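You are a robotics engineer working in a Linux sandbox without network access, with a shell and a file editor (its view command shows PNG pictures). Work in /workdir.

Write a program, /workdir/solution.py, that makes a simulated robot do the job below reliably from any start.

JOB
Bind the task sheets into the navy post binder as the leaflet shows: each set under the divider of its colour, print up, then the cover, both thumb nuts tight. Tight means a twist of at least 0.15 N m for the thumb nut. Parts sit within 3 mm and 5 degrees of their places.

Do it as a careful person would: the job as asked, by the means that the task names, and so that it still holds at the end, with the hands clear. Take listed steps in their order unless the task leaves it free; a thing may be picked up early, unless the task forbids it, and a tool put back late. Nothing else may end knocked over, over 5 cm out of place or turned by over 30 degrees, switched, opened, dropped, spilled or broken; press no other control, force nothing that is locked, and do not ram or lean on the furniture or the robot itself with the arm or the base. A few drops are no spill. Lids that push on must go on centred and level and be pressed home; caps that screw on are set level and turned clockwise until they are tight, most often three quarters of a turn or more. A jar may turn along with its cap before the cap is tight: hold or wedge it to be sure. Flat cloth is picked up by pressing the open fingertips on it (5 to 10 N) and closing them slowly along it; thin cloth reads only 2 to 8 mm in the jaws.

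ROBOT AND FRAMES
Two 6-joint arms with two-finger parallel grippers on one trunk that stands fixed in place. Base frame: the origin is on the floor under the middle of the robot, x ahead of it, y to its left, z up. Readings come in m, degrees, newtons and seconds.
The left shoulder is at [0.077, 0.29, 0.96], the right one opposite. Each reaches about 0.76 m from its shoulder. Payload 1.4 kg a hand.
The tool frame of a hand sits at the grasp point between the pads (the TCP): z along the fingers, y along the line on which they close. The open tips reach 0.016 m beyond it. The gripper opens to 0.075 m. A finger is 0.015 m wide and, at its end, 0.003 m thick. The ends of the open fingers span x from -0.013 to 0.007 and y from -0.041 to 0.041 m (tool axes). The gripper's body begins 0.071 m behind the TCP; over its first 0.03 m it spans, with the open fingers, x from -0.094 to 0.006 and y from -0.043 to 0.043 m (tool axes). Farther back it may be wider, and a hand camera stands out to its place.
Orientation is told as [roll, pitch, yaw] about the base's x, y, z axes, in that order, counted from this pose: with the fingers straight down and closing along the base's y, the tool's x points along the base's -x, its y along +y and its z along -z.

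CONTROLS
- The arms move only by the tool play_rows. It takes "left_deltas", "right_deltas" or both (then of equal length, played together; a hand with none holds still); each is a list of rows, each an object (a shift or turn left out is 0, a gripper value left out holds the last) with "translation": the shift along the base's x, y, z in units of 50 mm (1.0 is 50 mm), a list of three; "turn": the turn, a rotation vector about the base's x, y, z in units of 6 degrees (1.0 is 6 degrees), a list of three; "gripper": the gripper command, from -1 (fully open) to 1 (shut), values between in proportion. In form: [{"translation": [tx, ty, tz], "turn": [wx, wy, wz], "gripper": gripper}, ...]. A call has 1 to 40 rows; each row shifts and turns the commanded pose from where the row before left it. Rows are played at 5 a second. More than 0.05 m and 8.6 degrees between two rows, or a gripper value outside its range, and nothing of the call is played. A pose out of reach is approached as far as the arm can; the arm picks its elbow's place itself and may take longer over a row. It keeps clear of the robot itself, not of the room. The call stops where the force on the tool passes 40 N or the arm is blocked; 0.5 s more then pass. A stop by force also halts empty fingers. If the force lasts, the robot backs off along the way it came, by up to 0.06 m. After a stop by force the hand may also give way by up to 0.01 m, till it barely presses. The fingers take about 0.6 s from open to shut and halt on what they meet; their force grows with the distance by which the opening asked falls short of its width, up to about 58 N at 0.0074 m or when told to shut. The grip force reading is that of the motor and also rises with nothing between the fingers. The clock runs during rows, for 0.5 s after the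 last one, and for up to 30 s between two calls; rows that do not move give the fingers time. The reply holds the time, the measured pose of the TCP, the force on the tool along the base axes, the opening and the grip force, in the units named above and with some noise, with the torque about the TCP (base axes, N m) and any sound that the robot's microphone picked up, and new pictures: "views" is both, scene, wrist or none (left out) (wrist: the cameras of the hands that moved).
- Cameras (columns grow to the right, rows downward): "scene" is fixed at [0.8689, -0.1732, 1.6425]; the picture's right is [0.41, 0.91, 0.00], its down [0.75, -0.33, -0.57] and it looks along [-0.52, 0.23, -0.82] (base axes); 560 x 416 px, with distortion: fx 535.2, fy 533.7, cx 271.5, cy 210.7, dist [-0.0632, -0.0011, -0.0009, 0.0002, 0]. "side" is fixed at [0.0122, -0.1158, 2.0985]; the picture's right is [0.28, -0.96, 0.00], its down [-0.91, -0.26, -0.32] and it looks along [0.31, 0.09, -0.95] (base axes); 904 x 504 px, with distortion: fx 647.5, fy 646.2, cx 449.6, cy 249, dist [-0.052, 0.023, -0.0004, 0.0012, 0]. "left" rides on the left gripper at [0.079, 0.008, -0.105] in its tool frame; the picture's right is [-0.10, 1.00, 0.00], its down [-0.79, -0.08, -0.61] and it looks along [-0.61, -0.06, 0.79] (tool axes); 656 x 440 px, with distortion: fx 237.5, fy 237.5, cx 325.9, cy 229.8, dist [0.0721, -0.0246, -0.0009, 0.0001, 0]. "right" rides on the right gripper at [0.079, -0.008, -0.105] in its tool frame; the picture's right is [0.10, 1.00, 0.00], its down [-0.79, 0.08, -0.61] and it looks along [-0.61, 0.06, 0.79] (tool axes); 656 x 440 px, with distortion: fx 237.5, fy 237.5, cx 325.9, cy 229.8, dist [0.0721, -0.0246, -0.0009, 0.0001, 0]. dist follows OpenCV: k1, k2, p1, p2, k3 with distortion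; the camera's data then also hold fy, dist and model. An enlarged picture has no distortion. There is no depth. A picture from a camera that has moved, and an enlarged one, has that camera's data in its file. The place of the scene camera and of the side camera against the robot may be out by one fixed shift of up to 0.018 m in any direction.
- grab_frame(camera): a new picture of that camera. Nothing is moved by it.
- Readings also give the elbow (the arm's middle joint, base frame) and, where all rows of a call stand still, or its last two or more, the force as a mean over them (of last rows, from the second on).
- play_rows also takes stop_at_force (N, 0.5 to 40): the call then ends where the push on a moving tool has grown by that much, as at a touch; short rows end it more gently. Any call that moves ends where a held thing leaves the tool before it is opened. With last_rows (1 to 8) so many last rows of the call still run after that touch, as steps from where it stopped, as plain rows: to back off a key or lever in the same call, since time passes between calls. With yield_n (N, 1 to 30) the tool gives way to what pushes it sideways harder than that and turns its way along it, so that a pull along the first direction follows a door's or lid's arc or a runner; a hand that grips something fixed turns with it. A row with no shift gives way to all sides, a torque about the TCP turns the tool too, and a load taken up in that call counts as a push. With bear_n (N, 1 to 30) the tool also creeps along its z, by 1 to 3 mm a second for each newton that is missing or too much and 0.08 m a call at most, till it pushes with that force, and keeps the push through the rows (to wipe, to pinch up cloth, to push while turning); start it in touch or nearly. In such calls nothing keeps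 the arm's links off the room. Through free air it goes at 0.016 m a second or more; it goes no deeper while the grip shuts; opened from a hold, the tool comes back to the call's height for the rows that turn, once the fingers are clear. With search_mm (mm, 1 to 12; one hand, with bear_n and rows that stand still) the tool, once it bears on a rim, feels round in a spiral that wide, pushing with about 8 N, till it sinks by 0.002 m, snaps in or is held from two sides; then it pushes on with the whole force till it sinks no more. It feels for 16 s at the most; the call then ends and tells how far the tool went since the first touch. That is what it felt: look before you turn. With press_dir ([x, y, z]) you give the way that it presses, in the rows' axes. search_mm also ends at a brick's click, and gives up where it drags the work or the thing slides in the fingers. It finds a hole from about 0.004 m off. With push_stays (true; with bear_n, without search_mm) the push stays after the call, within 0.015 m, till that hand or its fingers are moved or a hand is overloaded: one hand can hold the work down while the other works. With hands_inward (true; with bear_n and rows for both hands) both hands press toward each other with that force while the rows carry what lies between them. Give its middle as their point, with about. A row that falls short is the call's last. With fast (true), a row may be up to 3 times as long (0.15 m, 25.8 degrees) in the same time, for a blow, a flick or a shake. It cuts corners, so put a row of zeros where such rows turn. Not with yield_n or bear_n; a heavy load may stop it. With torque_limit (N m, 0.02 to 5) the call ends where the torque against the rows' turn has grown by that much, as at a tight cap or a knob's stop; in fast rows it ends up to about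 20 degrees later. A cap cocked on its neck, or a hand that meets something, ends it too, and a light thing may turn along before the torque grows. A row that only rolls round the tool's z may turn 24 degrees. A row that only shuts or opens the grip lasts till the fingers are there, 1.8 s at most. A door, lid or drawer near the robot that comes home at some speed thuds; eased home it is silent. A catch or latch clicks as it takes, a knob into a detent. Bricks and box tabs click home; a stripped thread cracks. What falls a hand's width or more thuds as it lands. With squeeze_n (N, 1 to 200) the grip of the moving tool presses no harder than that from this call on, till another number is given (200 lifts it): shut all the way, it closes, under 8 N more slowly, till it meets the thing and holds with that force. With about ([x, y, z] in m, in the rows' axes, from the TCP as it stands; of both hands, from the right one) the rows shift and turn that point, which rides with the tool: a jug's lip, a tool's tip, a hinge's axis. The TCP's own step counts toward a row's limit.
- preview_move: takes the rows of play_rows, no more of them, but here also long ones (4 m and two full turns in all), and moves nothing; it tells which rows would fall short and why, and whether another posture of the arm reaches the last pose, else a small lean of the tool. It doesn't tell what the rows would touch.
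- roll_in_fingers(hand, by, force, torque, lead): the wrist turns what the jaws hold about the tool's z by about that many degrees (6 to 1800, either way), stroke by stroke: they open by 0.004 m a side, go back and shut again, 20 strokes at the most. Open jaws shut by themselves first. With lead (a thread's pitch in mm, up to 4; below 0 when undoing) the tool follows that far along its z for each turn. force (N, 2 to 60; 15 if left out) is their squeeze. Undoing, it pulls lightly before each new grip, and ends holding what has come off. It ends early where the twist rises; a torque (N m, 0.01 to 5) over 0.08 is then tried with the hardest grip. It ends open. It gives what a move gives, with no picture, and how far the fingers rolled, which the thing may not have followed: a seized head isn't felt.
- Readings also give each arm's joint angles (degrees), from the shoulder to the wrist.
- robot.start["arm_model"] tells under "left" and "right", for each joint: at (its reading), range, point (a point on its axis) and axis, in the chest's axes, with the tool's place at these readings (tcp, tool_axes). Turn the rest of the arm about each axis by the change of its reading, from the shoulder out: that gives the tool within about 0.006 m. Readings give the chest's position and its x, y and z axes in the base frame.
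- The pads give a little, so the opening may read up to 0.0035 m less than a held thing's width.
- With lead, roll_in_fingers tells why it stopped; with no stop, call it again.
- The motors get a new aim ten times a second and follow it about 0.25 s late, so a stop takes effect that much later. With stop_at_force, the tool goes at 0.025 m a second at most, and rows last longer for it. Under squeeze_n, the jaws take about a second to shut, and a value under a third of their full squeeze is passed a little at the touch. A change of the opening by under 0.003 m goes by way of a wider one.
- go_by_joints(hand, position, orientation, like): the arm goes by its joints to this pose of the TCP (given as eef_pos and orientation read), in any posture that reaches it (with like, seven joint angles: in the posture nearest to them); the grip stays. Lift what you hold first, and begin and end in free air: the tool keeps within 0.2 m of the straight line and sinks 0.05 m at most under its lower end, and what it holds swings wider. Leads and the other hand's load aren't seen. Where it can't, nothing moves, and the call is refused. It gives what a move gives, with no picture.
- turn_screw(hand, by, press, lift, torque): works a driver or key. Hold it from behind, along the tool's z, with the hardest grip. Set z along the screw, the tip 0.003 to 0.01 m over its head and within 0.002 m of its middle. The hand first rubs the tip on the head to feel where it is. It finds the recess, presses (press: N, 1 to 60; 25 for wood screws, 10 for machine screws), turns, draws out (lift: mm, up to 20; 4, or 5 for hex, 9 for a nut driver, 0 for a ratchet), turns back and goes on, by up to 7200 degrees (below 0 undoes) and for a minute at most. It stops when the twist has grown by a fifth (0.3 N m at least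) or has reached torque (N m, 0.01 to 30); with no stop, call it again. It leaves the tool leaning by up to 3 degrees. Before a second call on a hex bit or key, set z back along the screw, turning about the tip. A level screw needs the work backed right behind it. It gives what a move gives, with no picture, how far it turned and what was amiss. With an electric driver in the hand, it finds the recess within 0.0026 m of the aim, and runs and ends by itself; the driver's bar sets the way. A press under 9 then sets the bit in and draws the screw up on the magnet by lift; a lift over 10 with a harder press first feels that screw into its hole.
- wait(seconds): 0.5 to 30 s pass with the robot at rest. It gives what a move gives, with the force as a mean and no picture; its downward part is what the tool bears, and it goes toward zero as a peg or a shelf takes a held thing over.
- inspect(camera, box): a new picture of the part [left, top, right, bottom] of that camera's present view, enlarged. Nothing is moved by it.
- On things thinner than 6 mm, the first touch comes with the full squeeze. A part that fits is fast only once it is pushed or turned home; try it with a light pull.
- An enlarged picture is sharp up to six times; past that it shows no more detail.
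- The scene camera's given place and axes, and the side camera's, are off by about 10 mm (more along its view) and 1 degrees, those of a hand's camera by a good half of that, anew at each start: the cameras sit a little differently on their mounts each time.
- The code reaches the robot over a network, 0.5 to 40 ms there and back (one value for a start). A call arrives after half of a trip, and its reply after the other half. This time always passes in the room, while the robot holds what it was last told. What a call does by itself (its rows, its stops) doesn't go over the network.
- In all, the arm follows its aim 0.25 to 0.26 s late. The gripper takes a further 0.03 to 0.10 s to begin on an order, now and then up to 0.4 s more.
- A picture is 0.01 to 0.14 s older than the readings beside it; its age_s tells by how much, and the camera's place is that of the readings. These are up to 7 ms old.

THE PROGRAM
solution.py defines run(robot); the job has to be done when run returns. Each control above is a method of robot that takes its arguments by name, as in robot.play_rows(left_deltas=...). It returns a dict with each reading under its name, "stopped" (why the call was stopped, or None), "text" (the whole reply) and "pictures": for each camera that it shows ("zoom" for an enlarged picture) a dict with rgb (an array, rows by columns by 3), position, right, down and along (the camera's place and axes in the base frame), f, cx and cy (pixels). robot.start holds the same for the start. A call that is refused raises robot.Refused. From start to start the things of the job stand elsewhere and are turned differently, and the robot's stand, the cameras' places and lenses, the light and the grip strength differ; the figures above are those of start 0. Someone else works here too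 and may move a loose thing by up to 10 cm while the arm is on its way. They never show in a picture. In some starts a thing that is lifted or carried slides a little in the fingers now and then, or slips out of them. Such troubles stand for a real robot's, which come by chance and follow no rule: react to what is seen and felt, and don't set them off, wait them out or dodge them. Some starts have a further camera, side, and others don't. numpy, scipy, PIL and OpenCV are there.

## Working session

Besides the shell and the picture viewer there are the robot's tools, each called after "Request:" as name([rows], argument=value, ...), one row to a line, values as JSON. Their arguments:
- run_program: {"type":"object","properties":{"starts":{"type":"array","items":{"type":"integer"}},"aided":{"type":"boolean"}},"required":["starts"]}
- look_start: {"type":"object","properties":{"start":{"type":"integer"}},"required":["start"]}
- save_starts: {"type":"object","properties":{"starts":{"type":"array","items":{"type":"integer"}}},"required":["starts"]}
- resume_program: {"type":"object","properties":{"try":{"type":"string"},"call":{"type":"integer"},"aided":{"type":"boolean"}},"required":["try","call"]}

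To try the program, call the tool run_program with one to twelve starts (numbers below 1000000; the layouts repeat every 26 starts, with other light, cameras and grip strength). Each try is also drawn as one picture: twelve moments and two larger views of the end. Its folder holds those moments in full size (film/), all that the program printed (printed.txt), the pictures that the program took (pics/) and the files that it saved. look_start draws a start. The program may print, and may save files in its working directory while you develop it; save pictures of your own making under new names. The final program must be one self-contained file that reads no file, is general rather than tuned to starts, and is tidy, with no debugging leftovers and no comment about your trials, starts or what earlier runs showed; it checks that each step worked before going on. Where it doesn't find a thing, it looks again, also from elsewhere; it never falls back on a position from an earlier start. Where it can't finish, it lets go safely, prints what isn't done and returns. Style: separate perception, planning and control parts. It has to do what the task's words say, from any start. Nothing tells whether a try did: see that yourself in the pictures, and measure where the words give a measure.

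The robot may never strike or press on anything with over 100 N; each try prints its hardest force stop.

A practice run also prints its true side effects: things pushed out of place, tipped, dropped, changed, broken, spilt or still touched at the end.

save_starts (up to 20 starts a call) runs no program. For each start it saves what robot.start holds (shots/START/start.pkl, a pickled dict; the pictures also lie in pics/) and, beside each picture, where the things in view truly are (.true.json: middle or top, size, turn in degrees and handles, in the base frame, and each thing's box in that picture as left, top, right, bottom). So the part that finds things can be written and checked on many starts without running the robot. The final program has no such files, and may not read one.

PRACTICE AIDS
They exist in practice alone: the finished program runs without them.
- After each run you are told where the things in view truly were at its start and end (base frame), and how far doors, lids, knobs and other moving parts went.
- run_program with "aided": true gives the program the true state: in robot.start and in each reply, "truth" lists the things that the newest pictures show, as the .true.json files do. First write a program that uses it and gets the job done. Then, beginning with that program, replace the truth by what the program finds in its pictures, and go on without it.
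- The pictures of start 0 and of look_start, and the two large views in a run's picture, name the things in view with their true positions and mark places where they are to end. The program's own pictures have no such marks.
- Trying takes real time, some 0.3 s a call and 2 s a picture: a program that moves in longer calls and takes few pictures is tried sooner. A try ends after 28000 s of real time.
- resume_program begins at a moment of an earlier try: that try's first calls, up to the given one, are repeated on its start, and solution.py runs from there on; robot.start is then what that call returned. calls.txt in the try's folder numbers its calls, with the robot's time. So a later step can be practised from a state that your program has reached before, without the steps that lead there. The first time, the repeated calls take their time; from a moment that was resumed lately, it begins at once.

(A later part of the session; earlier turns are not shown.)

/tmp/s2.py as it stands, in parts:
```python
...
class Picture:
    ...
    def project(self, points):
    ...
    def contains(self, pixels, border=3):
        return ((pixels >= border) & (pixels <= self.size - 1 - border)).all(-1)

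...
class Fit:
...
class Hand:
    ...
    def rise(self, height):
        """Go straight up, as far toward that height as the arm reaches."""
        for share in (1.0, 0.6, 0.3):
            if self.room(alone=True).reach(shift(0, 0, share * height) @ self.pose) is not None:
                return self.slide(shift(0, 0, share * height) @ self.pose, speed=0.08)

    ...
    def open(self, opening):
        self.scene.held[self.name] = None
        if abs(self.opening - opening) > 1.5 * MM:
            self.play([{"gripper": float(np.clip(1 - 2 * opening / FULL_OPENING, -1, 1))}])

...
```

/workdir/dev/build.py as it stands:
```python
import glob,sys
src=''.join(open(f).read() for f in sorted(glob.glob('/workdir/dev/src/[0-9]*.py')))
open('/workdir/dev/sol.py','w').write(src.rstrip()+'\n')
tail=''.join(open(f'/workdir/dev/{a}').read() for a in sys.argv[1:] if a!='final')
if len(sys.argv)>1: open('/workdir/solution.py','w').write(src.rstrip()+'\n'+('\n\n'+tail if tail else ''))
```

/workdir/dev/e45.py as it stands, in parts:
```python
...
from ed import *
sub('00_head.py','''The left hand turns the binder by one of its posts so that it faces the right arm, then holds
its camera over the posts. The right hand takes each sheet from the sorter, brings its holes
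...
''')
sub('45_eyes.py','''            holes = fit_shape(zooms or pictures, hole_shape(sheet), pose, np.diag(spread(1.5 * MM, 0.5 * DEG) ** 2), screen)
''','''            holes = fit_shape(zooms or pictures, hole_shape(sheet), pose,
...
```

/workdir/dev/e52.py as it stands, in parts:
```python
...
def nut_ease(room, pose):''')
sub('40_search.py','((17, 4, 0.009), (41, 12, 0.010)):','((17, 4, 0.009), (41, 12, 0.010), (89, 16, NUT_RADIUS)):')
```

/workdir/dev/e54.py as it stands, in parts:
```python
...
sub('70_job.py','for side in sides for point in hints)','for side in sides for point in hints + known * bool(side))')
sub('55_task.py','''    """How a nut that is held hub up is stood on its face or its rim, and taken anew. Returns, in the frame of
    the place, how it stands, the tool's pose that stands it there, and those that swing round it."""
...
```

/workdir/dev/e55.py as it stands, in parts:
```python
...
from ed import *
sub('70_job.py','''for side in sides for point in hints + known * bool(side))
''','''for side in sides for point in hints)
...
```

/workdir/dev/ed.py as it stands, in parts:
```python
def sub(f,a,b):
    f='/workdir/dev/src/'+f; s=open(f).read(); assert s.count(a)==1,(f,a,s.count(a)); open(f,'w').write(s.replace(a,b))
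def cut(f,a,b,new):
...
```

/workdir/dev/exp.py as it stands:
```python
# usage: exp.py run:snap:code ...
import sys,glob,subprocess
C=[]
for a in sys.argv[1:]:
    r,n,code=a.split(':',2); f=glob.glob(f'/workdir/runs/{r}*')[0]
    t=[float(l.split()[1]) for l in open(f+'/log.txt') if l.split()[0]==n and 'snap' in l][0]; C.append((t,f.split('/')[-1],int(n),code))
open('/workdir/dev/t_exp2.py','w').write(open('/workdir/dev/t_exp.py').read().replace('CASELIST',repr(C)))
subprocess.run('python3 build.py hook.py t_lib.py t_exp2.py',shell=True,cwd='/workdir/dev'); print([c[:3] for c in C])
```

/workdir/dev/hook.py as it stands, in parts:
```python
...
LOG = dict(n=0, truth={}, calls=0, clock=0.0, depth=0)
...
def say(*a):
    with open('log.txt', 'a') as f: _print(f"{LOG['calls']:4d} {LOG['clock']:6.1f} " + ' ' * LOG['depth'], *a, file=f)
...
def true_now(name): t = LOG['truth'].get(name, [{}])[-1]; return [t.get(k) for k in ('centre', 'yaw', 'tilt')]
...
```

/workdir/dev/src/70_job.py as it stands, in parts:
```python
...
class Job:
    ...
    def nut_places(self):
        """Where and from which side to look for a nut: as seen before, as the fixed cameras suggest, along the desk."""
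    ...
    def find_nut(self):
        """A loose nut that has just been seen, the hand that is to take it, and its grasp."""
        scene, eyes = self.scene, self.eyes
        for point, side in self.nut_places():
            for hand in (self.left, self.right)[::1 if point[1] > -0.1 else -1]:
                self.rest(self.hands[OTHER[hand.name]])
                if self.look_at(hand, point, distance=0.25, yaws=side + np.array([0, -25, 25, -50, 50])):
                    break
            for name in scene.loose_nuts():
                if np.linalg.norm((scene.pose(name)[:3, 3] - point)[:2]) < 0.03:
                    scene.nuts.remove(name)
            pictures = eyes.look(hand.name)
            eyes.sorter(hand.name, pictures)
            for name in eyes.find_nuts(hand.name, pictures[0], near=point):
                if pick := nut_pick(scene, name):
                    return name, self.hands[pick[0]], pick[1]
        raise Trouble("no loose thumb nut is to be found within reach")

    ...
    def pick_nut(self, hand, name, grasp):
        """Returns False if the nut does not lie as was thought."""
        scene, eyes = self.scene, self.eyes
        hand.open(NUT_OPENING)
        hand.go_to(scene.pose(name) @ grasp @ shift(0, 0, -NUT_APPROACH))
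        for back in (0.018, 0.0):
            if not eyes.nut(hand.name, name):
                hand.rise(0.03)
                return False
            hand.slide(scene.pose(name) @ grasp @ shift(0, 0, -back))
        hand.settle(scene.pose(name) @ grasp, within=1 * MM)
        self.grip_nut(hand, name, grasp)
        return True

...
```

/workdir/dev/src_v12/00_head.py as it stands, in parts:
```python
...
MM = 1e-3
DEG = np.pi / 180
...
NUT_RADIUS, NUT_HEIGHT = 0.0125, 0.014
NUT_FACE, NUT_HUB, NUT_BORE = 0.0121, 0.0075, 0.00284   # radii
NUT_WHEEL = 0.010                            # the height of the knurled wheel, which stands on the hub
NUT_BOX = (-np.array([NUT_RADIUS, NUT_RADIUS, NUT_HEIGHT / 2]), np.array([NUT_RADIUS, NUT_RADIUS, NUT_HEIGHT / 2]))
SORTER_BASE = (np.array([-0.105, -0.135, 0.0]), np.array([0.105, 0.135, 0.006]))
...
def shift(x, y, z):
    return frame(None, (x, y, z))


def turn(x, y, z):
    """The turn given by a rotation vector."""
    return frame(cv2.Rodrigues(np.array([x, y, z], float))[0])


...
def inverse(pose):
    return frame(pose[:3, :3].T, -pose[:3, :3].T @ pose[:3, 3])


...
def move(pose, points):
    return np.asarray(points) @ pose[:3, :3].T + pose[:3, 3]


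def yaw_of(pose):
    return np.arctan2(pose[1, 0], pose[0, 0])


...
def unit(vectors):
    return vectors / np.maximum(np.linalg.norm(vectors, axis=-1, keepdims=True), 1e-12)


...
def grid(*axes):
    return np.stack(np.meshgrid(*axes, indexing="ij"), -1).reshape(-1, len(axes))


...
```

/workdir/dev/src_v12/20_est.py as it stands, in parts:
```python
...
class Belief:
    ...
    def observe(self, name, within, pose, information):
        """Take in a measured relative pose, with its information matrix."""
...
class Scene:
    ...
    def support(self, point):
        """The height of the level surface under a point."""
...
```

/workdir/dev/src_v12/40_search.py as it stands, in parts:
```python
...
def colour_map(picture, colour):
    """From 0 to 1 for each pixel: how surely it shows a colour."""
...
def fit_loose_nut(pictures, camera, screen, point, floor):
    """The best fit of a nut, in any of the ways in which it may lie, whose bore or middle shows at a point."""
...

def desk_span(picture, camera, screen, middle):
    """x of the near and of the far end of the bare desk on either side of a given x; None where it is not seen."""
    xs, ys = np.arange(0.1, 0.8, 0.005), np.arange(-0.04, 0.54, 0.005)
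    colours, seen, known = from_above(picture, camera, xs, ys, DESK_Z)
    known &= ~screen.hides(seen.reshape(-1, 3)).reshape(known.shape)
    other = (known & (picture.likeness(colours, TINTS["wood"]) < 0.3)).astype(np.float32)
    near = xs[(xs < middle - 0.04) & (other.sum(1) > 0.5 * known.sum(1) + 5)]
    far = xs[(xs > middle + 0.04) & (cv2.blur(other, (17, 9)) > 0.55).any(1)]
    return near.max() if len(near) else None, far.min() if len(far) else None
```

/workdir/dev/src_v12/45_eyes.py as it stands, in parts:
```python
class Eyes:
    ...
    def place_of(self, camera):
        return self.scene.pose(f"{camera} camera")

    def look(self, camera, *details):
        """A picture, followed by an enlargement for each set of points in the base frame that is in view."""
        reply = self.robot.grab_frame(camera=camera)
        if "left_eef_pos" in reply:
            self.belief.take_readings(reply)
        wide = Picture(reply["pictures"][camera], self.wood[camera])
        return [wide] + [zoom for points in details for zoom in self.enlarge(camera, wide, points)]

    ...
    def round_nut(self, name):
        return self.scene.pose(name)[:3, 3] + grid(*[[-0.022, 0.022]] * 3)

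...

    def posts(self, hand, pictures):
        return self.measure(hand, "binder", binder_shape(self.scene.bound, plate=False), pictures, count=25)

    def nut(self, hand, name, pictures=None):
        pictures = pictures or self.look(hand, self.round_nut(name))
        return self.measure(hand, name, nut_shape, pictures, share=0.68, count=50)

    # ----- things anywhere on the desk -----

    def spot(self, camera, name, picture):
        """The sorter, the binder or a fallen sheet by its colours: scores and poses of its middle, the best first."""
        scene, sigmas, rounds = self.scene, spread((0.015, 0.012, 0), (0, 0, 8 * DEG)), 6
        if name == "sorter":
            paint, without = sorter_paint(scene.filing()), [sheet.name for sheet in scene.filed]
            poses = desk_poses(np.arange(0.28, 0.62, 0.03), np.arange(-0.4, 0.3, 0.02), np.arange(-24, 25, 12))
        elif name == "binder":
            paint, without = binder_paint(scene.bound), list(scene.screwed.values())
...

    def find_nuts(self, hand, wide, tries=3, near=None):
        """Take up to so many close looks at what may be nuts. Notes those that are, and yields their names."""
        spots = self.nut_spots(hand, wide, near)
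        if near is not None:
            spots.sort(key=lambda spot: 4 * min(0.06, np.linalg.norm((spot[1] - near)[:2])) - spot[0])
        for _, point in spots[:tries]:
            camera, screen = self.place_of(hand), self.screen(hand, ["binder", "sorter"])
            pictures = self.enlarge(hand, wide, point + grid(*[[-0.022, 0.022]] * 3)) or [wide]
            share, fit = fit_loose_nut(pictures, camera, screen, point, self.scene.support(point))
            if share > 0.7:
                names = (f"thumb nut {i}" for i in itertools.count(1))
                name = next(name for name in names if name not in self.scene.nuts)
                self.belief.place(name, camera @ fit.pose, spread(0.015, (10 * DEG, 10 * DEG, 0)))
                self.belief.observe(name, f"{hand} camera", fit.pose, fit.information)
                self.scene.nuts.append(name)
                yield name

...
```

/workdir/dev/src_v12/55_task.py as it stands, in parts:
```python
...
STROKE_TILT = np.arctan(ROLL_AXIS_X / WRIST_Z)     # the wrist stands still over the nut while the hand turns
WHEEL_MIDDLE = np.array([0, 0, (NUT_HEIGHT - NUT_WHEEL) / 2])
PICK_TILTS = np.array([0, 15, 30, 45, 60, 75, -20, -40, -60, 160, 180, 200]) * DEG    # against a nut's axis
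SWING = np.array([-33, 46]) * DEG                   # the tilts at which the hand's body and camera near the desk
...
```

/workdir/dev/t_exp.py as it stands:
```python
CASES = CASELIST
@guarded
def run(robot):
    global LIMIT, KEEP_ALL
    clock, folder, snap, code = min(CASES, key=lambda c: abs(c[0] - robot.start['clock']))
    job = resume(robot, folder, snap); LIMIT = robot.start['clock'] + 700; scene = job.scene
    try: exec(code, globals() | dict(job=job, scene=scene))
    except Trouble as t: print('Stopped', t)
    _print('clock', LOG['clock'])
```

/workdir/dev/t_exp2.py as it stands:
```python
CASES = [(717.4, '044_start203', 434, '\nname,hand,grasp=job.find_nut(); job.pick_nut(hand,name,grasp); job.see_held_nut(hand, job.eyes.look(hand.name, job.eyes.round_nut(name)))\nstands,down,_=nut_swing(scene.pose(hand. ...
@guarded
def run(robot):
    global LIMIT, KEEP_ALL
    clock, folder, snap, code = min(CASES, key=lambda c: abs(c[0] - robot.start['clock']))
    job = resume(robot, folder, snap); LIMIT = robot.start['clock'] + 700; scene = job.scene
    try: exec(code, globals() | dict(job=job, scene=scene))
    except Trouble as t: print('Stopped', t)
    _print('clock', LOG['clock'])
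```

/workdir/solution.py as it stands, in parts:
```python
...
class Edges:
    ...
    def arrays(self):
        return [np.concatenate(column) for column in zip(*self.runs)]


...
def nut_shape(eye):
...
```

View /tmp/rim.png

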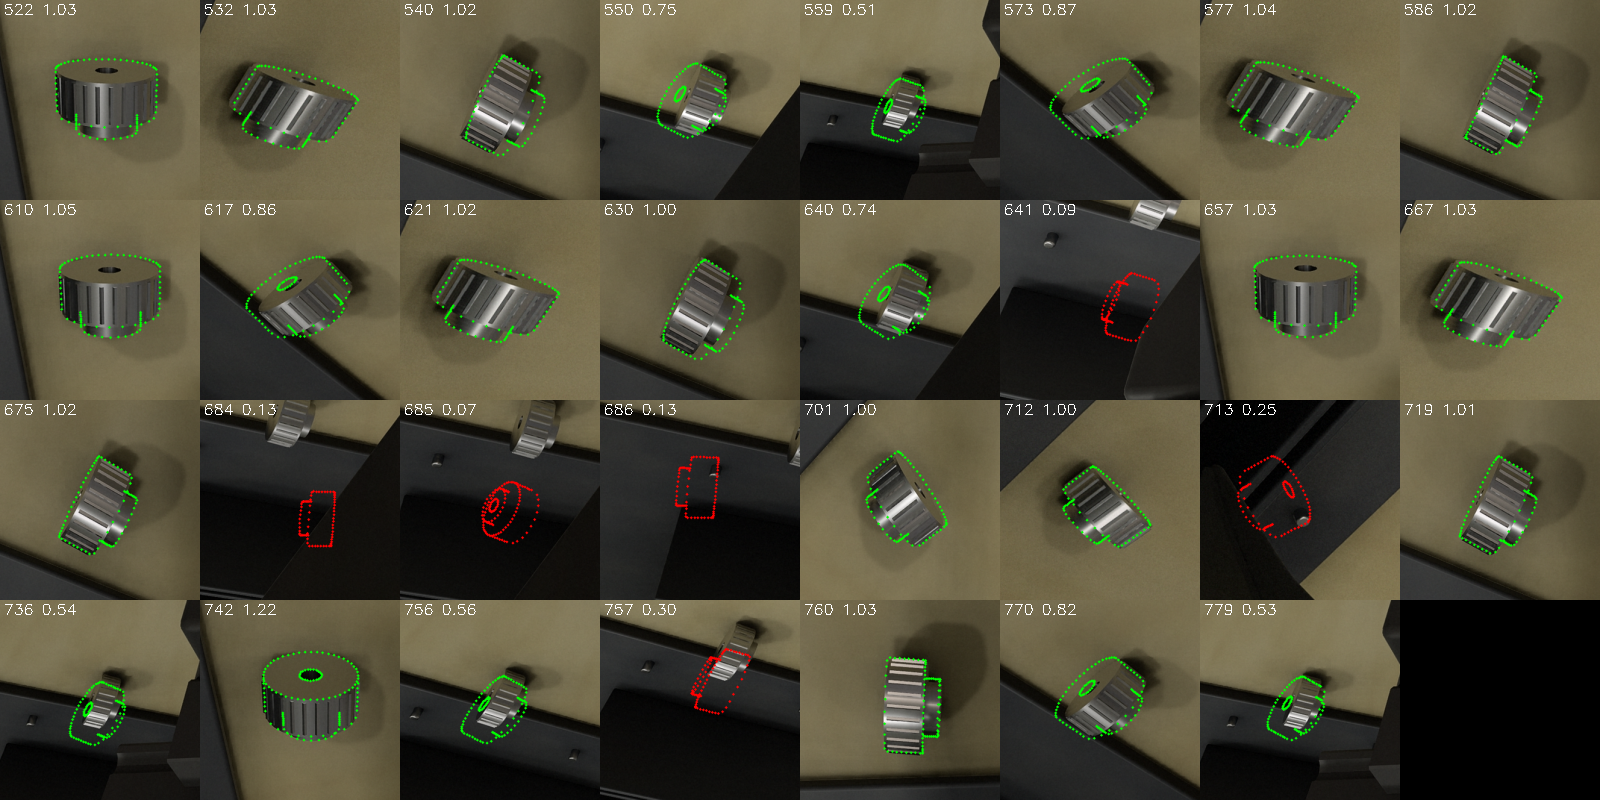

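```bash
cd /workdir/dev; grep -n "def look" -A9 src/45_eyes.py | head -14; grep -n "WHEEL_MIDDLE =" src/*; cat > /tmp/e60.py <<'E'
import re
def sub(f,a,b):
    p='/workdir/dev/src/'+f;s=open(p).read();assert s.count(a)==1,(f,a,s.count(a));open(p,'w').write(s.replace(a,b))
line='WHEEL_MIDDLE = np.array([0, 0, (NUT_HEIGHT - NUT_WHEEL) / 2])\n'
sub('55_task.py',line,'')
sub('00_head.py','NUT_BOX = ',line+'NUT_BOX = ')
sub('40_search.py','def desk_span(','''def rim_marks(eye):
    """Points on the side of a nut's wheel that faces an eye, round that side, on the hub and opposite the hub."""
    sight = unit(eye * [1, 1, 0])
    side, levels = np.cross([0, 0, 1], sight), np.array([-0.4, 0, 0.4]) * NUT_WHEEL
    arc = [np.sqrt(1 - part ** 2) * sight + part * side for part in np.linspace(-0.95, 0.95, 14)]
    wheel = [NUT_FACE * way + [0, 0, z] for way in arc for z in levels]
    around = [NUT_FACE * way + [0, 0, z * NUT_WHEEL] for way in arc for z in (-0.68, 0.68)]
    around += 2 * [way * (NUT_FACE + 2 * MM) + [0, 0, z] for way in (-side, side) for z in levels]
    ends = [[NUT_HUB * way + [0, 0, end * (NUT_HEIGHT - NUT_WHEEL / 2 - MM)] for way in arc] for end in (-1, 1)]
    return [np.array(points) + WHEEL_MIDDLE for points in (wheel, around, *ends)]


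def fit_nut_on_rim(picture, camera, point, floor):
    """A score and the fit of a nut that stands on its rim near a point: its knurling shows the wheel and its axis."""
    eye, back = camera[:3, 3], inverse(camera)
    guess = eye + (point - eye) * (floor + NUT_RADIUS - eye[2]) / (point[2] - eye[2])
    scale = MM * picture.focal[0] / np.linalg.norm(guess - eye)
    down, across = np.gradient(np.log(cv2.GaussianBlur(picture.rgb.mean(2), (0, 0), 0.15 * scale) + 12) * scale)
    slopes = np.dstack([down ** 2 - across ** 2, -2 * down * across, down ** 2 + across ** 2])
    slopes = cv2.GaussianBlur(slopes, (0, 0), 0.9 * scale)
    grain, steel = (slopes[..., 0] + 1j * slopes[..., 1]) / (slopes[..., 2] + 0.02), colour_map(picture, "steel")

    def read(pose, offsets):
        """For each group of marks and each offset of a pose: how knurled and how steely the picture is there."""
        axis = complex(*np.diff(picture.project(move(back @ pose, np.outer([0, MM], [0, 0, 1]))), axis=0)[0])
        for points in rim_marks(move(inverse(pose), eye)):
            pixels = picture.project(move(back, move(pose, points) + offsets[:, None]))
            columns, rows = np.rint(np.clip(pixels, 0, picture.size - 1)).astype(int).transpose(2, 0, 1)
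            steely = steel[rows, columns] * picture.contains(pixels, 1)
            knurled = np.maximum(0, (grain[rows, columns] * (abs(axis) / axis) ** 2).real)
            yield np.array([(steely * knurled).mean(1), steely.mean(1)])

    def search(middle, yaws, steps):
        offsets, found = grid(steps, steps, [0.0]), []
        for yaw in yaws:
            pose = shift(*middle) @ turn(0, 0, yaw) @ turn(0, np.pi / 2, 0) @ shift(*-WHEEL_MIDDLE)
            wheel, around, hub, opposite = read(pose, offsets)
            scores = [1, 0.5] @ (wheel - around) + 0.15 * (hub - opposite)[1]
            found.append((scores.max(), yaw, shift(*offsets[scores.argmax()]) @ pose))
        return max(found, key=lambda entry: entry[0])

    _, rough, best = search(guess, np.arange(0, 360, 12) * DEG, np.arange(-16, 17, 2) * MM)
    score, _, best = search(move(best, WHEEL_MIDDLE), rough + grid(np.arange(-12, 13, 3), [0, 180]).sum(1) * DEG,
                            np.arange(-2.5, 2.6, 0.5) * MM)
    sight, information = unit(move(inverse(best), eye)), np.diag([0, 0, 0, 1, 1, 0]) / (6 * DEG) ** 2
    information[:3, :3] = (np.eye(3) - 0.98 * np.outer(sight, sight)) / MM ** 2
    return score, Fit(back @ best, information)


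def desk_span(''')
sub('45_eyes.py','''    def find_nuts(self, hand, wide, tries=3, near=None):''','''    def find_nuts(self, hand, wide, tries=3, near=None, on_rim=False):''')
sub('45_eyes.py','''            share, fit = fit_loose_nut(pictures, camera, screen, point, self.scene.support(point))
            if share > 0.7:
''','''            floor = self.scene.support(point)
            score, fit = (fit_nut_on_rim(pictures[0], camera, point, floor) if on_rim
                          else fit_loose_nut(pictures, camera, screen, point, floor))
            if score > 0.7:
''')
sub('45_eyes.py','''    # ----- things anywhere on the desk -----
''','''    def loose_nut(self, hand, name):
        """Measure a nut that lies on the desk or stands there on its rim, and tell if it does so as expected."""
        pose, camera = self.scene.pose(name), self.place_of(hand)
        if abs(pose[2, 2]) > 0.35:
            return self.nut(hand, name)
        middle = move(pose, WHEEL_MIDDLE)
        score, fit = fit_nut_on_rim(self.look(hand, self.round_nut(name))[-1], camera, middle,
                                    self.scene.support(middle))
        offset = inverse(pose) @ camera @ fit.pose
        if score < 0.5 or offset[2, 2] < 0.85:
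            return False
        unspun = fit.pose @ turn(0, 0, -yaw_of(offset))
        axes = np.kron(np.eye(2), (inverse(fit.pose) @ unspun)[:3, :3])
        self.belief.observe(name, f"{hand} camera", unspun, axes.T @ fit.information @ axes)
        return True

    # ----- things anywhere on the desk -----
''')
sub('70_job.py','''        for point, side in self.nut_places():
''','''        for on_rim, (point, side) in ((on_rim, place) for on_rim in (False, True) for place in self.nut_places()):
''')
sub('70_job.py','''pictures[0], near=point):''','''pictures[0], near=point, on_rim=on_rim):''')
sub('70_job.py','''            if not eyes.nut(hand.name, name):
                hand.rise(0.03)''','''            if not eyes.loose_nut(hand.name, name):
                hand.rise(0.03)''')
E
python3 /tmp/e60.py; grep -n "def observe" -A22 src/20_est.py; grep -n "^def yaw_of" -A3 src/*.py; grep -n "^def to_step" -A5 src/*.py; cat hook.py | head -80
```

```text
13:    def look(self, camera, *details):
14-        """A picture, followed by an enlargement for each set of points in the base frame that is in view."""
15-        reply = self.robot.grab_frame(camera=camera)
16-        if "left_eef_pos" in reply:
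17-            self.belief.take_readings(reply)
18-        wide = Picture(reply["pictures"][camera], self.wood[camera])
19-        return [wide] + [zoom for points in details for zoom in self.enlarge(camera, wide, points)]
20-
21-    def enlarge(self, camera, wide, points):
22-        """A list with an enlargement round some points, empty if they are out of view."""
src/55_task.py:336:WHEEL_MIDDLE = np.array([0, 0, (NUT_HEIGHT - NUT_WHEEL) / 2])
133:    def observe(self, name, within, pose, information):
134-        """Take in a measured relative pose, with its information matrix."""
135-        floor = np.diag(spread(0.1 * MM, 0.04 * DEG) ** 2)
136-        information = information @ np.linalg.inv(np.eye(6) + floor @ information)
137-        values, vectors = np.linalg.eigh((information + information.T) / 2)
138-        root = np.sqrt(np.maximum(values, 0))[:, None] * vectors.T
139-        state = self.state
140-        for _ in range(3):
141-            jacobian = root @ self._jacobian(name, within, state)
142-            miss = root @ to_step(inverse(self.pose(name, within, state)) @ pose) + jacobian @ (state - self.state)
143-            gain = self.covariance @ jacobian.T @ np.linalg.inv(jacobian @ self.covariance @ jacobian.T + np.eye(6))
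144-            state = self.state + gain @ miss
145-        self.state = state
146-        self.covariance -= gain @ jacobian @ self.covariance
147-        self.covariance = (self.covariance + self.covariance.T) / 2
148-
149-
150-class Scene:
151-    """The belief, the state of the job and the solids that follow from both."""
152-
153-    def __init__(self, start):
154-        self.belief = Belief(start)
155-        self.filed = list(SHEETS)            # sheets in the sorter
src/00_head.py:179:def yaw_of(pose):
src/00_head.py-180-    return np.arctan2(pose[1, 0], pose[0, 0])
src/00_head.py-181-
src/00_head.py-182-
src/00_head.py:171:def to_step(pose):
src/00_head.py-172-    return np.r_[pose[:3, 3], Rotation.from_matrix(pose[:3, :3]).as_rotvec()]
src/00_head.py-173-
src/00_head.py-174-
src/00_head.py-175-def move(pose, points):
src/00_head.py-176-    return np.asarray(points) @ pose[:3, :3].T + pose[:3, 3]
# ---- development only ----
import sys, os, pickle, time
np.set_printoptions(linewidth=200, suppress=True, precision=2)
def fmt(T): s = to_step(T); return np.r_[s[:3] * 1e3, s[3:] / DEG].round(1)
LOG = dict(n=0, truth={}, calls=0, clock=0.0, depth=0)
_print = print
def say(*a):
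    with open('log.txt', 'a') as f: _print(f"{LOG['calls']:4d} {LOG['clock']:6.1f} " + ' ' * LOG['depth'], *a, file=f)
def print(*a): _print(*a); say('PRINT', *a)
def overlay(pic, shape, pose, screen):
    im = (255 * (pic.rgb[..., ::-1] / 255.) ** (1 / 1.3)).astype(np.uint8).copy()
    p = Probe(pic, shape, pose, screen, 6)
    if p.count:
        f, s = p.nearest(np.zeros(p.count), 1.2)
        for u, ff, ss in zip(pic.project(move(pose, p.points)), f, s):
            cv2.circle(im, tuple((u * 16).astype(int)), 9, (0, 255, 0) if abs(ff) < 1.2 and ss > 0.06 else (0, 0, 255), -1, cv2.LINE_AA, 4)
    return im
_fit, _measure = fit_shape, Eyes.measure
def fit_shape(pictures, shape, guess, cov, screen, *a, **k):
    f = _fit(pictures, shape, guess, cov, screen, *a, **k); LOG['last'] = (pictures, shape, guess, cov, screen, f); LOG.setdefault('first', (guess, cov)); return f
def pack(pictures): return [dict(rgb=p.rgb.astype(np.uint8), f=p.focal[0], fy=p.focal[1], cx=p.centre[0], cy=p.centre[1], dist=p.distortion) for p in pictures]
def state_of(scene):
    return (scene.__dict__ | {'belief': None, 'filed': [s.name for s in scene.filed], 'fallen': [s.name for s in scene.fallen]}, scene.belief.__dict__ | {'arms': None})
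def measure(self, hand, name, *a, **k):
    LOG.pop('first', None); before = self.scene.pose(name, hand + ' camera'); state = pickle.dumps(state_of(self.scene))
    seen = _measure(self, hand, name, *a, **k); pictures, shape, guess, cov, screen, f = LOG['last']; n = LOG['n'] = LOG['n'] + 1
    say(f'm{n} {hand} {name}: {bool(seen)} {f.share:.2f} {f.strength:.2f} {f.count} d', fmt(inverse(before) @ f.pose))
    os.makedirs('m', exist_ok=True)
    cv2.imwrite(f'm/{n}.jpg', np.hstack([np.pad(overlay(p, shape, f.pose, screen), ((0, 80), (0, 0), (0, 0)))[:440] for p in pictures]), [1, 85])
    if not seen or KEEP_ALL:
        pickle.dump(dict(hand=hand, name=name, pics=pack(pictures), wood=pictures[0].wood, guess=LOG['first'][0], cov=LOG['first'][1], screen=(screen.boxes, screen.centres, screen.radii), pose=f.pose, seen=seen, share=f.share, state=state), open(f'm/{n}.pkl', 'wb'))
    return seen
Eyes.measure = measure
KEEP_ALL = False
LIMIT = 1500
class Spy:
    def __init__(s, robot): s.robot = robot; s.start = robot.start; s.Refused = robot.Refused; s.note(robot.start)
    def note(s, r):
        LOG['clock'] = r.get('clock', LOG['clock']); LOG['reply'] = r if 'left_eef_pos' in r else LOG.get('reply')
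        for t in r.get('truth') or []: LOG['truth'].setdefault(t['name'], []).append(t)
    def __getattr__(s, k):
        def call(**a):
            r = getattr(s.robot, k)(**a); LOG['calls'] += 1; s.note(r)
            if LOG['clock'] > LIMIT: raise RuntimeError('limit')
            if r.get('stopped'): say('STOP', k, r['stopped'][:200])
            if r.get('sound'): say('SOUND', r['sound'])
            return r
        return call
def short(x): return list(x.values()) if isinstance(x, dict) else (x.hand, fmt(x.grasp).tolist(), round(x.opening, 3)) if isinstance(x, Pick) else tuple(map(short, x)) if isinstance(x, tuple) else round(float(x), 3) if isinstance(x, float) else 'pic' if isinstance(x, Picture) else getattr(x, 'name', None) or (np.round(x, 3).tolist() if isinstance(x, np.ndarray) and x.size <= 3 else '.' if isinstance(x, (np.ndarray, list)) else x)
def trace(cls, name, after=None):
    f = getattr(cls, name)
    def g(self, *a, **k):
        say('>', name, *map(short, a)); LOG['depth'] += 1
        try:
            r = f(self, *a, **k)
            if r is not None or after: say('=', short(r), after(self, *a) if after else '')
            return r
        except Trouble as t: say('!', t); raise
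        finally: LOG['depth'] -= 1
    g.__name__ = name; setattr(cls, name, g)
for _n in [n for n in vars(Job) if not n.startswith('_') and n not in 'do persist rest undone hole_miss nut_miss steer see_binder see_held_nut see_sheet see_screwed_nut'.split()]: trace(Job, _n)
for _n in 'find_sorter find_binder hint top_sheet slots'.split(): trace(Eyes, _n)
_find_nuts = Eyes.find_nuts
def find_nuts(self, *a, **k):
    for n in _find_nuts(self, *a, **k): say('found', n, fmt(self.scene.pose(n))[:3], 'tilt', round(np.arccos(self.scene.pose(n)[2, 2]) / DEG)); yield n
Eyes.find_nuts = find_nuts
trace(Eyes, 'desk')
def true_now(name): t = LOG['truth'].get(name, [{}])[-1]; return [t.get(k) for k in ('centre', 'yaw', 'tilt')]
trace(Eyes, 'find_fallen', lambda e, h, s, _: f"{fmt(e.scene.pose(s.name) @ s.middle)} true {true_now(s.name)}")
_spot = Eyes.spot
def spot(self, camera, name, picture):
    r = _spot(self, camera, name, picture); say('spot', camera, name, round(r[0][0], 2), fmt(r[0][1]))
    if name in SHEET_NAMED:
        os.makedirs('m', exist_ok=True); pickle.dump(dict(camera=camera, name=name, pic=pack([picture])[0], wood=picture.wood, state=pickle.dumps(state_of(self.scene)), true=true_now(name), got=r[0]), open(f"m/spot{LOG['calls']}.pkl", 'wb'))
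    return r
Eyes.spot = spot
trace(Hand, 'shut', lambda h, *a: f'{h.name} {h.opening * 1e3:.1f} F {h.force:.0f}')
_hole_miss, _nut_miss = Job.hole_miss, Job.nut_miss
def hole_miss(self, sheet): m = _hole_miss(self, sheet); say('holes', (m * 1e3).round(1).tolist(), 'F', LOG['reply']['right_ft_force']); return m
def nut_miss(self, name, post): m = _nut_miss(self, name, post); say('nut', (m * 1e3).round(1), 'F', LOG['reply']['left_ft_force'], 'T', LOG['reply']['left_wrist_torque']); return m
```

```bash
cd /workdir/dev; cat > /tmp/e61.py <<'E'
def sub(f,a,b):
    p='/workdir/dev/src/'+f;s=open(p).read();assert s.count(a)==1,(f,a,s.count(a));open(p,'w').write(s.replace(a,b))
sub('45_eyes.py','''        offset = inverse(pose) @ camera @ fit.pose
        if score < 0.5 or offset[2, 2] < 0.85:
            return False
        unspun = fit.pose @ turn(0, 0, -yaw_of(offset))
        axes = np.kron(np.eye(2), (inverse(fit.pose) @ unspun)[:3, :3])
        self.belief.observe(name, f"{hand} camera", unspun, axes.T @ fit.information @ axes)
        return True
''','''        seen = score > 0.5 and (camera @ fit.pose)[:3, 2] @ pose[:3, 2] > 0.85
        if seen:
            self.belief.observe(name, f"{hand} camera", fit.pose, fit.information)
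        return seen
''')
E
python3 /tmp/e61.py; cat >> t_lib.py <<'E'
_rim = fit_nut_on_rim
def fit_nut_on_rim(picture, camera, point, floor):
    score, fit = _rim(picture, camera, point, floor); P = camera @ fit.pose; n = LOG['n'] = LOG['n'] + 1
    say(f'm{n} rim {score:.2f}', (P[:3, 3] * 1e3).round(1), P[:3, 2], 'true', true_now('thumb nut'))
    im = picture.rgb[..., ::-1].astype(np.uint8).copy(); os.makedirs('m', exist_ok=True)
    for u in picture.project(move(fit.pose, nut_shape(inverse(fit.pose)[:3, 3])[0].arrays()[0])): cv2.circle(im, tuple(np.rint(u).astype(int).tolist()), 2, (0, 255, 0), -1)
    cv2.imwrite(f'm/{n}.jpg', im); return score, fit
E
python3 exp.py "044_start203:434:
name,hand,grasp=job.find_nut(); job.pick_nut(hand,name,grasp); job.see_held_nut(hand, job.eyes.look(hand.name, job.eyes.round_nut(name)))
stands,down,_=nut_swing(scene.pose(hand.name,name)); place=on_desk(0.40,0.03,40*DEG)
hand.go_to(shift(0,0,0.03)@place@down); hand.slide(shift(0,0,0.008)@place@down); hand.settle(shift(0,0,-0.001)@place@down); hand.open(NUT_OPENING); job.belief.hang(name,None,spread(0.05,30*DEG)); hand.rise(0.05)
job.persist(job.fasten, 0, tries=2); job.finish()"; python3 -c "import ast;ast.parse(open('/workdir/solution.py').read())"
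```

```text
[(717.4, '044_start203', 434)]
```

Request:
resume_program(try="044_start203", call=434, aided=true)

```text
start 203: the program ran to its end; ended at 1062 s after 197 calls; force stops 0; side effects: none; picture: runs/051_start203/film.png
truly, at the start (base frame, m): navy post binder middle [0.471, 0.121, 0.767], turned -56.0 degrees; yellow task sheet set middle [0.47, -0.223, 0.83], turned -96.0 degrees; yellow divider middle [0.47, -0.315, 0.837], turned 90.0 degrees; pink task sheet set middle [0.47, -0.285, 0.83], turned -96.0 degrees; pink divider middle [0.47, -0.129, 0.837], turned 90.0 degrees; blue task sheet set middle [0.47, -0.161, 0.83], turned -96.0 degrees; blue divider middle [0.47, -0.253, 0.837], turned 90.0 degrees; navy binder cover middle [0.47, -0.192, 0.841], turned -95.0 degrees; thumb nut middle [0.442, -0.414, 0.757], turned 56.0 degrees; thumb nut middle [0.361, -0.056, 0.758], turned -74.0 degrees; desk sorter middle [0.47, -0.2, 0.776], turned -90.0 degrees; glue stick cap middle [0.64, -0.24, 0.831], turned -90.0 degrees; glue stick middle [0.64, -0.24, 0.793], turned -90.0 degrees; highlighter middle [0.612, -0.413, 0.759], turned 177.0 degrees; highlighter cap middle [0.609, -0.461, 0.759], turned 178.0 degrees; marker pen middle [0.652, -0.403, 0.759], turned 3.0 degrees
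truly, at the end (base frame, m): navy post binder middle [0.476, 0.301, 0.767], turned -74.0 degrees; yellow task sheet set middle [0.474, 0.305, 0.756], turned -74.0 degrees; yellow divider middle [0.476, 0.298, 0.759], turned -74.0 degrees; pink task sheet set middle [0.474, 0.305, 0.763], turned -74.0 degrees; pink divider middle [0.476, 0.299, 0.766], turned -75.0 degrees; navy binder cover middle [0.476, 0.3, 0.775], turned -74.0 degrees; thumb nut middle [0.419, 0.355, 0.783], turned 12.0 degrees; thumb nut middle [0.496, 0.376, 0.783], turned 49.0 degrees; desk sorter middle [0.47, -0.2, 0.776], turned -90.0 degrees; highlighter cap middle [0.609, -0.461, 0.759], turned 178.0 degrees; highlighter middle [0.612, -0.413, 0.759], turned 177.0 degrees; glue stick cap middle [0.64, -0.24, 0.831], turned -90.0 degrees; marker pen middle [0.652, -0.403, 0.759], turned 3.0 degrees; marker pen cap middle [0.654, -0.451, 0.759], turned 2.0 degrees
truly, parts that move: stapler arm turns from 0 (shut) to 9 (open) degrees: -0 at the start, -0 to -0 on the way, -0 at the end
clock 1061.6
```

```bash
cd /workdir; cut -c1-220 runs/051_start203/log.txt | grep -v "spot\| sorter:" | head -90; cat runs/051_start203/printed.txt; cd dev; python3 build.py final; cd ..; awk 'length>120' solution.py; python3 dev/unused.py; diff solution.py dev/final_v12.py | grep -c "^[<>]"
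```

```text
 434  717.9  > find_nut
 434  717.9   > nut_places
 434  717.9    = <generator object Job.nut_places at 0x7f74dc745e80> 
 435  720.8   > look_at right [0.44, -0.383, 0.753]
 436  723.5    = True 
 438  723.5   found thumb nut 2 [ 439.5 -382.1  755.3] tilt 180
 438  723.5   = ('thumb nut 2', 'right', '.') 
 438  723.5  > pick_nut right thumb nut 2 .
 442  729.2   m154 right thumb nut 2: True 0.90 0.89 244 d [ 0.9 -1.3  0.5  0.1 -0.1 -0.1]
 445  730.7   m155 right thumb nut 2: True 0.88 0.86 244 d [ 0.1  0.1 -0.  -0.2 -0.1 -0. ]
 446  732.0   > grip_nut right thumb nut 2 .
 446  732.0    > shut 0.019 0.026
 447  733.5     = True right 22.8 F 4
 448  734.8   = True 
 450  734.8  m156 right thumb nut 2: True 0.86 0.82 182 d [-0.8 -0.1 -1.9 -0.6 -0.5  0. ]
 458  746.5  snap fasten
 458  746.5  > fasten 0
 458  746.5   > fetch_nut
 458  746.5    > let_go left
 458  746.5    > let_go right
 458  746.5    > find_nut
 458  746.5     > nut_places
 458  746.5      = <generator object Job.nut_places at 0x7f74dc745e80> 
 459  751.3     > look_at left [0.4, 0.027, 0.757]
 460  756.0      = True 
 467  767.0     > look_at left [0.386, 0.031, 0.759]
 468  772.6      = True 
 470  772.6     found thumb nut 2 [401.5  29.3 756.4] tilt 180
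 470  772.6     = ('thumb nut 2', 'right', '.') 
 471  779.9    > pick_nut right thumb nut 2 .
 474  785.5     m159 right thumb nut 2: True 0.80 0.78 232 d [-3.   2.6  0.3  0.3 -1.3  0.3]
 477  787.0     m160 right thumb nut 2: True 0.81 0.79 236 d [-1.6 -1.  -0.2  0.  -0.2 -0.1]
 482  791.1     > grip_nut right thumb nut 2 .
 482  791.1      > shut 0.019 0.026
 483  792.0       = True right 23.2 F 8
 484  793.1     = True 
 486  793.1    m161 right thumb nut 2: True 0.87 0.86 194 d [ 0.1 -0.3  0.7 -0.3 -0.6  0. ]
 486  793.1    > set_down_nut right
 486  793.1     > turn_nut_over right
 495  804.4      m162 right thumb nut 2: True 0.74 0.71 232 d [ 1.2 -1.1 -1.3  3.1  2.5 -0.1]
 497  806.1      > grip_nut right thumb nut 2 .
 497  806.1       > shut 0.019 0.026
 498  807.0        = True right 23.2 F 4
 501  808.1      m163 right thumb nut 2: True 0.78 0.76 162 d [ 1.   0.3  1.5 -3.6 -2.1 -0. ]
 510  827.9      > grip_nut right thumb nut 2 .
 510  827.9       > shut 0.019 0.026
 511  828.9        = True right 21.7 F 9
 514  829.8      m164 right thumb nut 2: True 0.79 0.75 160 d [ 1.5  1.2 -2.6 -0.5  2.5  0. ]
 516  835.6     m165 right thumb nut 2: True 0.89 0.87 80 d [ 1.1 -0.2 -0.2 -0.6  0.2 -0. ]
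 520  841.0    > let_go left
 520  841.0    > let_go right
 520  841.0    > find_nut
 520  841.0     > nut_places
 520  841.0      = <generator object Job.nut_places at 0x7f74dc745e80> 
 521  846.1     > look_at left [0.394, 0.0, 0.756]
 522  850.9      = True 
 524  850.9     found thumb nut 2 [391.6   1.6 755.3] tilt 0
 524  850.9     = ('thumb nut 2', 'left', '.') 
 524  850.9    > pick_nut left thumb nut 2 .
 528  857.5     m167 left thumb nut 2: True 0.94 0.93 196 d [-1.8 -1.2  3.6  0.2  0.2 -0.3]
 531  858.8     m168 left thumb nut 2: True 0.96 0.95 196 d [ 0.9  1.7 -0.1  0.1  0.1  0.2]
 532  860.1     > grip_nut left thumb nut 2 .
 532  860.1      > shut 0.019 0.026
 533  861.1       = True left 23.2 F 3
 534  862.4     = True 
 536  862.4    m169 left thumb nut 2: True 0.99 0.98 132 d [-1.2 -0.2  0.6  0.5  0.7  0. ]
 536  862.4    = thumb nut 2 
 536  862.4   snap seat_nut
 536  862.4   > seat_nut thumb nut 2 0
 538  867.6    > see_nut_over_post thumb nut 2 0
 540  867.6     m170 left thumb nut 2: True 0.94 0.94 132 d [ 0.1  0.  -0.1  0.  -0.3  0. ]
 540  867.6     m171 left navy binder cover: True 0.91 0.90 212 d [ 0.7  2.   0.1 -0.1  0.7  1. ]
 540  867.6     m172 left binder: True 0.95 0.95 52 d [ 0.1 -0.7  1.  -0.   0.3  0.1]
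 541  869.1    nut [ 0.4 -0.4  8.9] F [0.0, 0.7, 2.9] T [-0.03, 0.06, -0.08]
 542  869.9    nut [0.1 0.5 6.3] F [-1.2, -0.1, 1.4] T [0.01, 0.07, -0.01]
 543  870.6    nut [-0.6 -0.6  3.5] F [0.3, 0.1, 1.5] T [-0.02, 0.03, 0.01]
 544  871.3    nut [-0.1 -0.6  2.9] F [-4.0, 0.3, 1.5] T [0.01, 0.07, 0.01]
 545  872.0    nut [0.5 0.  0.8] F [-6.1, 0.4, 0.6] T [-0.07, -0.03, -0.02]
 546  872.8    nut [ 0.4  0.4 -0.4] F [-1.5, 0.7, 0.9] T [0.0, 0.06, 0.0]
 547  873.5    nut [-0.7  0.4 -2.7] F [-0.3, 0.6, 1.0] T [0.01, 0.02, 0.05]
 548  874.2    nut [-0.1 -0.5 -4.3] F [-0.1, -0.3, 4.9] T [-0.13, 0.39, 0.03]
 548  874.2    > see_lowered_nut thumb nut 2
 550  874.2     m173 left thumb nut 2: True 0.96 0.95 132 d [-0.2  0.   0.2  0.4 -0.2  0. ]
 550  874.2     m174 left navy binder cover: True 1.00 1.00 137 d [-0.1 -0.7 -0.9 -0.  -0.4  0. ]
 550  874.2     = True 
 550  874.2    nut [ 0.   0.  -3.7] F [-0.1, -0.3, 4.9] T [-0.13, 0.39, 0.03]
 550  874.2    > stroke 0 . [0.426, 0.353, 0.788]
 550  874.2     nut [ 0.   0.  -3.7] F [-0.1, -0.3, 4.9] T [-0.13, 0.39, 0.03]
 552  880.5   snap tighten
 552  880.5   > tighten 0
clock 1061.6
set()
78
```

View /workdir/runs/051_start203/film.png

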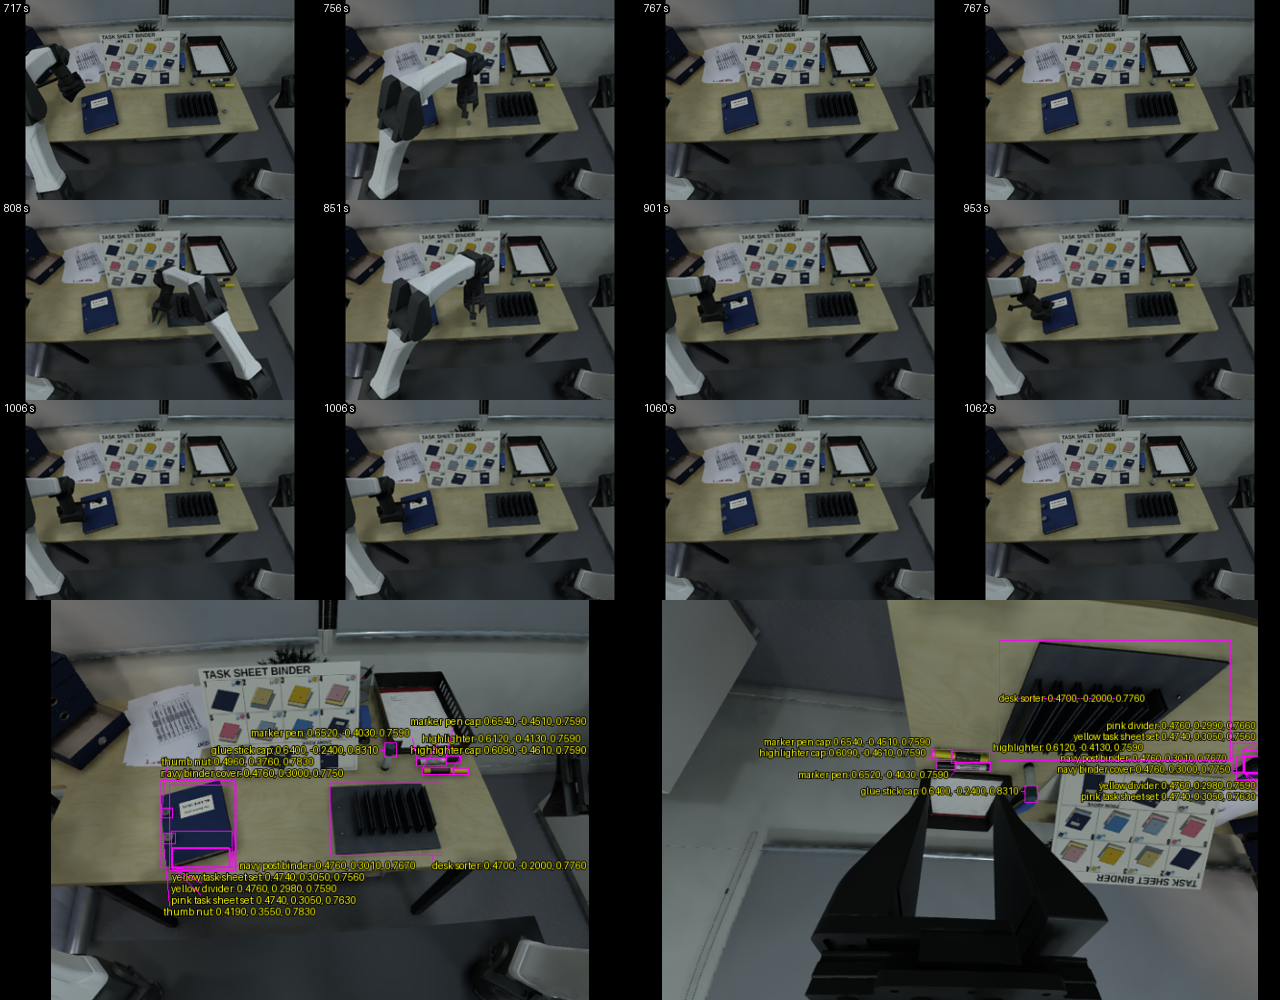

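```bash
cd /workdir/dev; cp ../solution.py final_v13.py; python3 exp.py "044_start203:434:
name,hand,grasp=job.find_nut(); job.pick_nut(hand,name,grasp); job.see_held_nut(hand, job.eyes.look(hand.name, job.eyes.round_nut(name)))
g=job.grip_nut
def grip(h,n,gr):
    if abs(scene.pose(n)[2,2])<0.4: raise Trouble('on rim')
    g(h,n,gr)
job.grip_nut=grip
try: job.turn_nut_over(hand)
except Trouble as t: print(t)
del job.grip_nut
hand.open(NUT_OPENING); hand.rise(0.05); job.belief.hang(name,None,spread(0.05,30*DEG))
places=job.nut_places
job.nut_places=lambda: itertools.islice(places(), 2)
print('fetched', job.fetch_nut())"; python3 -c "import ast;ast.parse(open('/workdir/solution.py').read())"
```

```text
[(717.4, '044_start203', 434)]
```

Request:
resume_program(try="044_start203", call=434, aided=true)

```text
start 203: the program ran to its end; ended at 814 s after 58 calls; force stops 0; side effects: none; picture: runs/052_start203/film.png
truly, at the start (base frame, m): navy post binder middle [0.471, 0.121, 0.767], turned -56.0 degrees; yellow task sheet set middle [0.47, -0.223, 0.83], turned -96.0 degrees; yellow divider middle [0.47, -0.315, 0.837], turned 90.0 degrees; pink task sheet set middle [0.47, -0.285, 0.83], turned -96.0 degrees; pink divider middle [0.47, -0.129, 0.837], turned 90.0 degrees; blue task sheet set middle [0.47, -0.161, 0.83], turned -96.0 degrees; blue divider middle [0.47, -0.253, 0.837], turned 90.0 degrees; navy binder cover middle [0.47, -0.192, 0.841], turned -95.0 degrees; thumb nut middle [0.442, -0.414, 0.757], turned 56.0 degrees; thumb nut middle [0.361, -0.056, 0.758], turned -74.0 degrees; desk sorter middle [0.47, -0.2, 0.776], turned -90.0 degrees; glue stick cap middle [0.64, -0.24, 0.831], turned -90.0 degrees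; glue stick middle [0.64, -0.24, 0.793], turned -90.0 degrees; highlighter middle [0.612, -0.413, 0.759], turned 177.0 degrees; highlighter cap middle [0.609, -0.461, 0.759], turned 178.0 degrees; marker pen middle [0.652, -0.403, 0.759], turned 3.0 degrees
truly, at the end (base frame, m): navy post binder middle [0.479, 0.296, 0.767], turned -74.0 degrees; yellow task sheet set middle [0.477, 0.3, 0.756], turned -74.0 degrees; yellow divider middle [0.479, 0.294, 0.759], turned -74.0 degrees; pink task sheet set middle [0.477, 0.301, 0.763], turned -74.0 degrees; pink divider middle [0.479, 0.294, 0.766], turned -75.0 degrees; navy binder cover middle [0.479, 0.296, 0.775], turned -74.0 degrees; thumb nut middle [0.38, -0.393, 0.761], turned 0.0 degrees; thumb nut middle [0.5, 0.372, 0.783], turned 49.0 degrees; highlighter middle [0.612, -0.413, 0.759], turned 177.0 degrees; highlighter cap middle [0.609, -0.461, 0.759], turned 178.0 degrees; marker pen middle [0.652, -0.403, 0.759], turned 3.0 degrees; marker pen cap middle [0.654, -0.451, 0.759], turned 2.0 degrees; desk sorter middle [0.47, -0.2, 0.776], turned -90.0 degrees; glue stick cap middle [0.64, -0.24, 0.831], turned -90.0 degrees; glue stick middle [0.64, -0.24, 0.793], turned -90.0 degrees; stapler arm middle [0.816, -0.2, 0.791], turned to -0.0 degrees (shut 0.0, open 9.0)
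truly, parts that move: stapler arm turns from 0 (shut) to 9 (open) degrees: -0 at the start, -0 to -0 on the way, -0 at the end
on rim
Stopped no loose thumb nut is to be found within reach
clock 813.7
```

```bash
cd /workdir; cp dev/final_v12.py solution.py; cut -c1-220 runs/052_start203/log.txt | grep -v "spot\| sorter:\|nut_places" | head -100; cat runs/052_start203/printed.txt
```

```text
 434  717.9  > find_nut
 435  720.7   > look_at right [0.44, -0.383, 0.753]
 436  723.5    = True 
 438  723.5   found thumb nut 2 [ 439.5 -382.1  754.7] tilt 180
 438  723.5   = ('thumb nut 2', 'right', '.') 
 438  723.5  > pick_nut right thumb nut 2 .
 442  728.5   m154 right thumb nut 2: True 0.89 0.88 244 d [ 0.7 -1.2 -0.1  0.1  0.  -0.1]
 445  730.1   m155 right thumb nut 2: True 0.85 0.84 244 d [ 0.2  0.  -0.4 -0.2  0.  -0. ]
 446  731.2   > grip_nut right thumb nut 2 .
 446  731.2    > shut 0.019 0.026
 447  732.7     = True right 22.8 F 3
 448  734.0   = True 
 450  734.0  m156 right thumb nut 2: True 0.87 0.85 188 d [-0.4 -0.2 -0.4 -0.2  0.1 -0. ]
 450  734.0  > turn_nut_over right
 457  749.7   m157 right thumb nut 2: True 0.90 0.87 224 d [-0.3 -0.6  1.4  0.2 -0.  -0.5]
 461  752.8   > grip_nut right thumb nut 2 .
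 461  752.8    > shut 0.019 0.026
 462  753.7     = True right 22.8 F 4
 465  754.9   m158 right thumb nut 2: True 0.88 0.86 158 d [ 1.1 -0.1  0.4 -0.7 -0.1  0. ]
 473  774.2   ! on rim
 473  774.2  PRINT on rim
 475  776.8  > fetch_nut
 475  776.8   > let_go left
 475  776.8   > let_go right
 475  776.8   > find_nut
 475  776.8    > look_at right [0.38, -0.403, 0.762]
 476  780.4     = True 
 481  785.1    > look_at right [0.38, -0.403, 0.762]
 482  790.8     = True 
 487  798.2    > look_at left [0.49, -0.035, 0.75]
 488  804.5     = True 
 490  810.4    > look_at right [0.49, -0.406, 0.75]
 491  813.7     = True 
 492  813.7    ! no loose thumb nut is to be found within reach
 492  813.7   ! no loose thumb nut is to be found within reach
 492  813.7  PRINT Stopped no loose thumb nut is to be found within reach
on rim
Stopped no loose thumb nut is to be found within reach
clock 813.7
```

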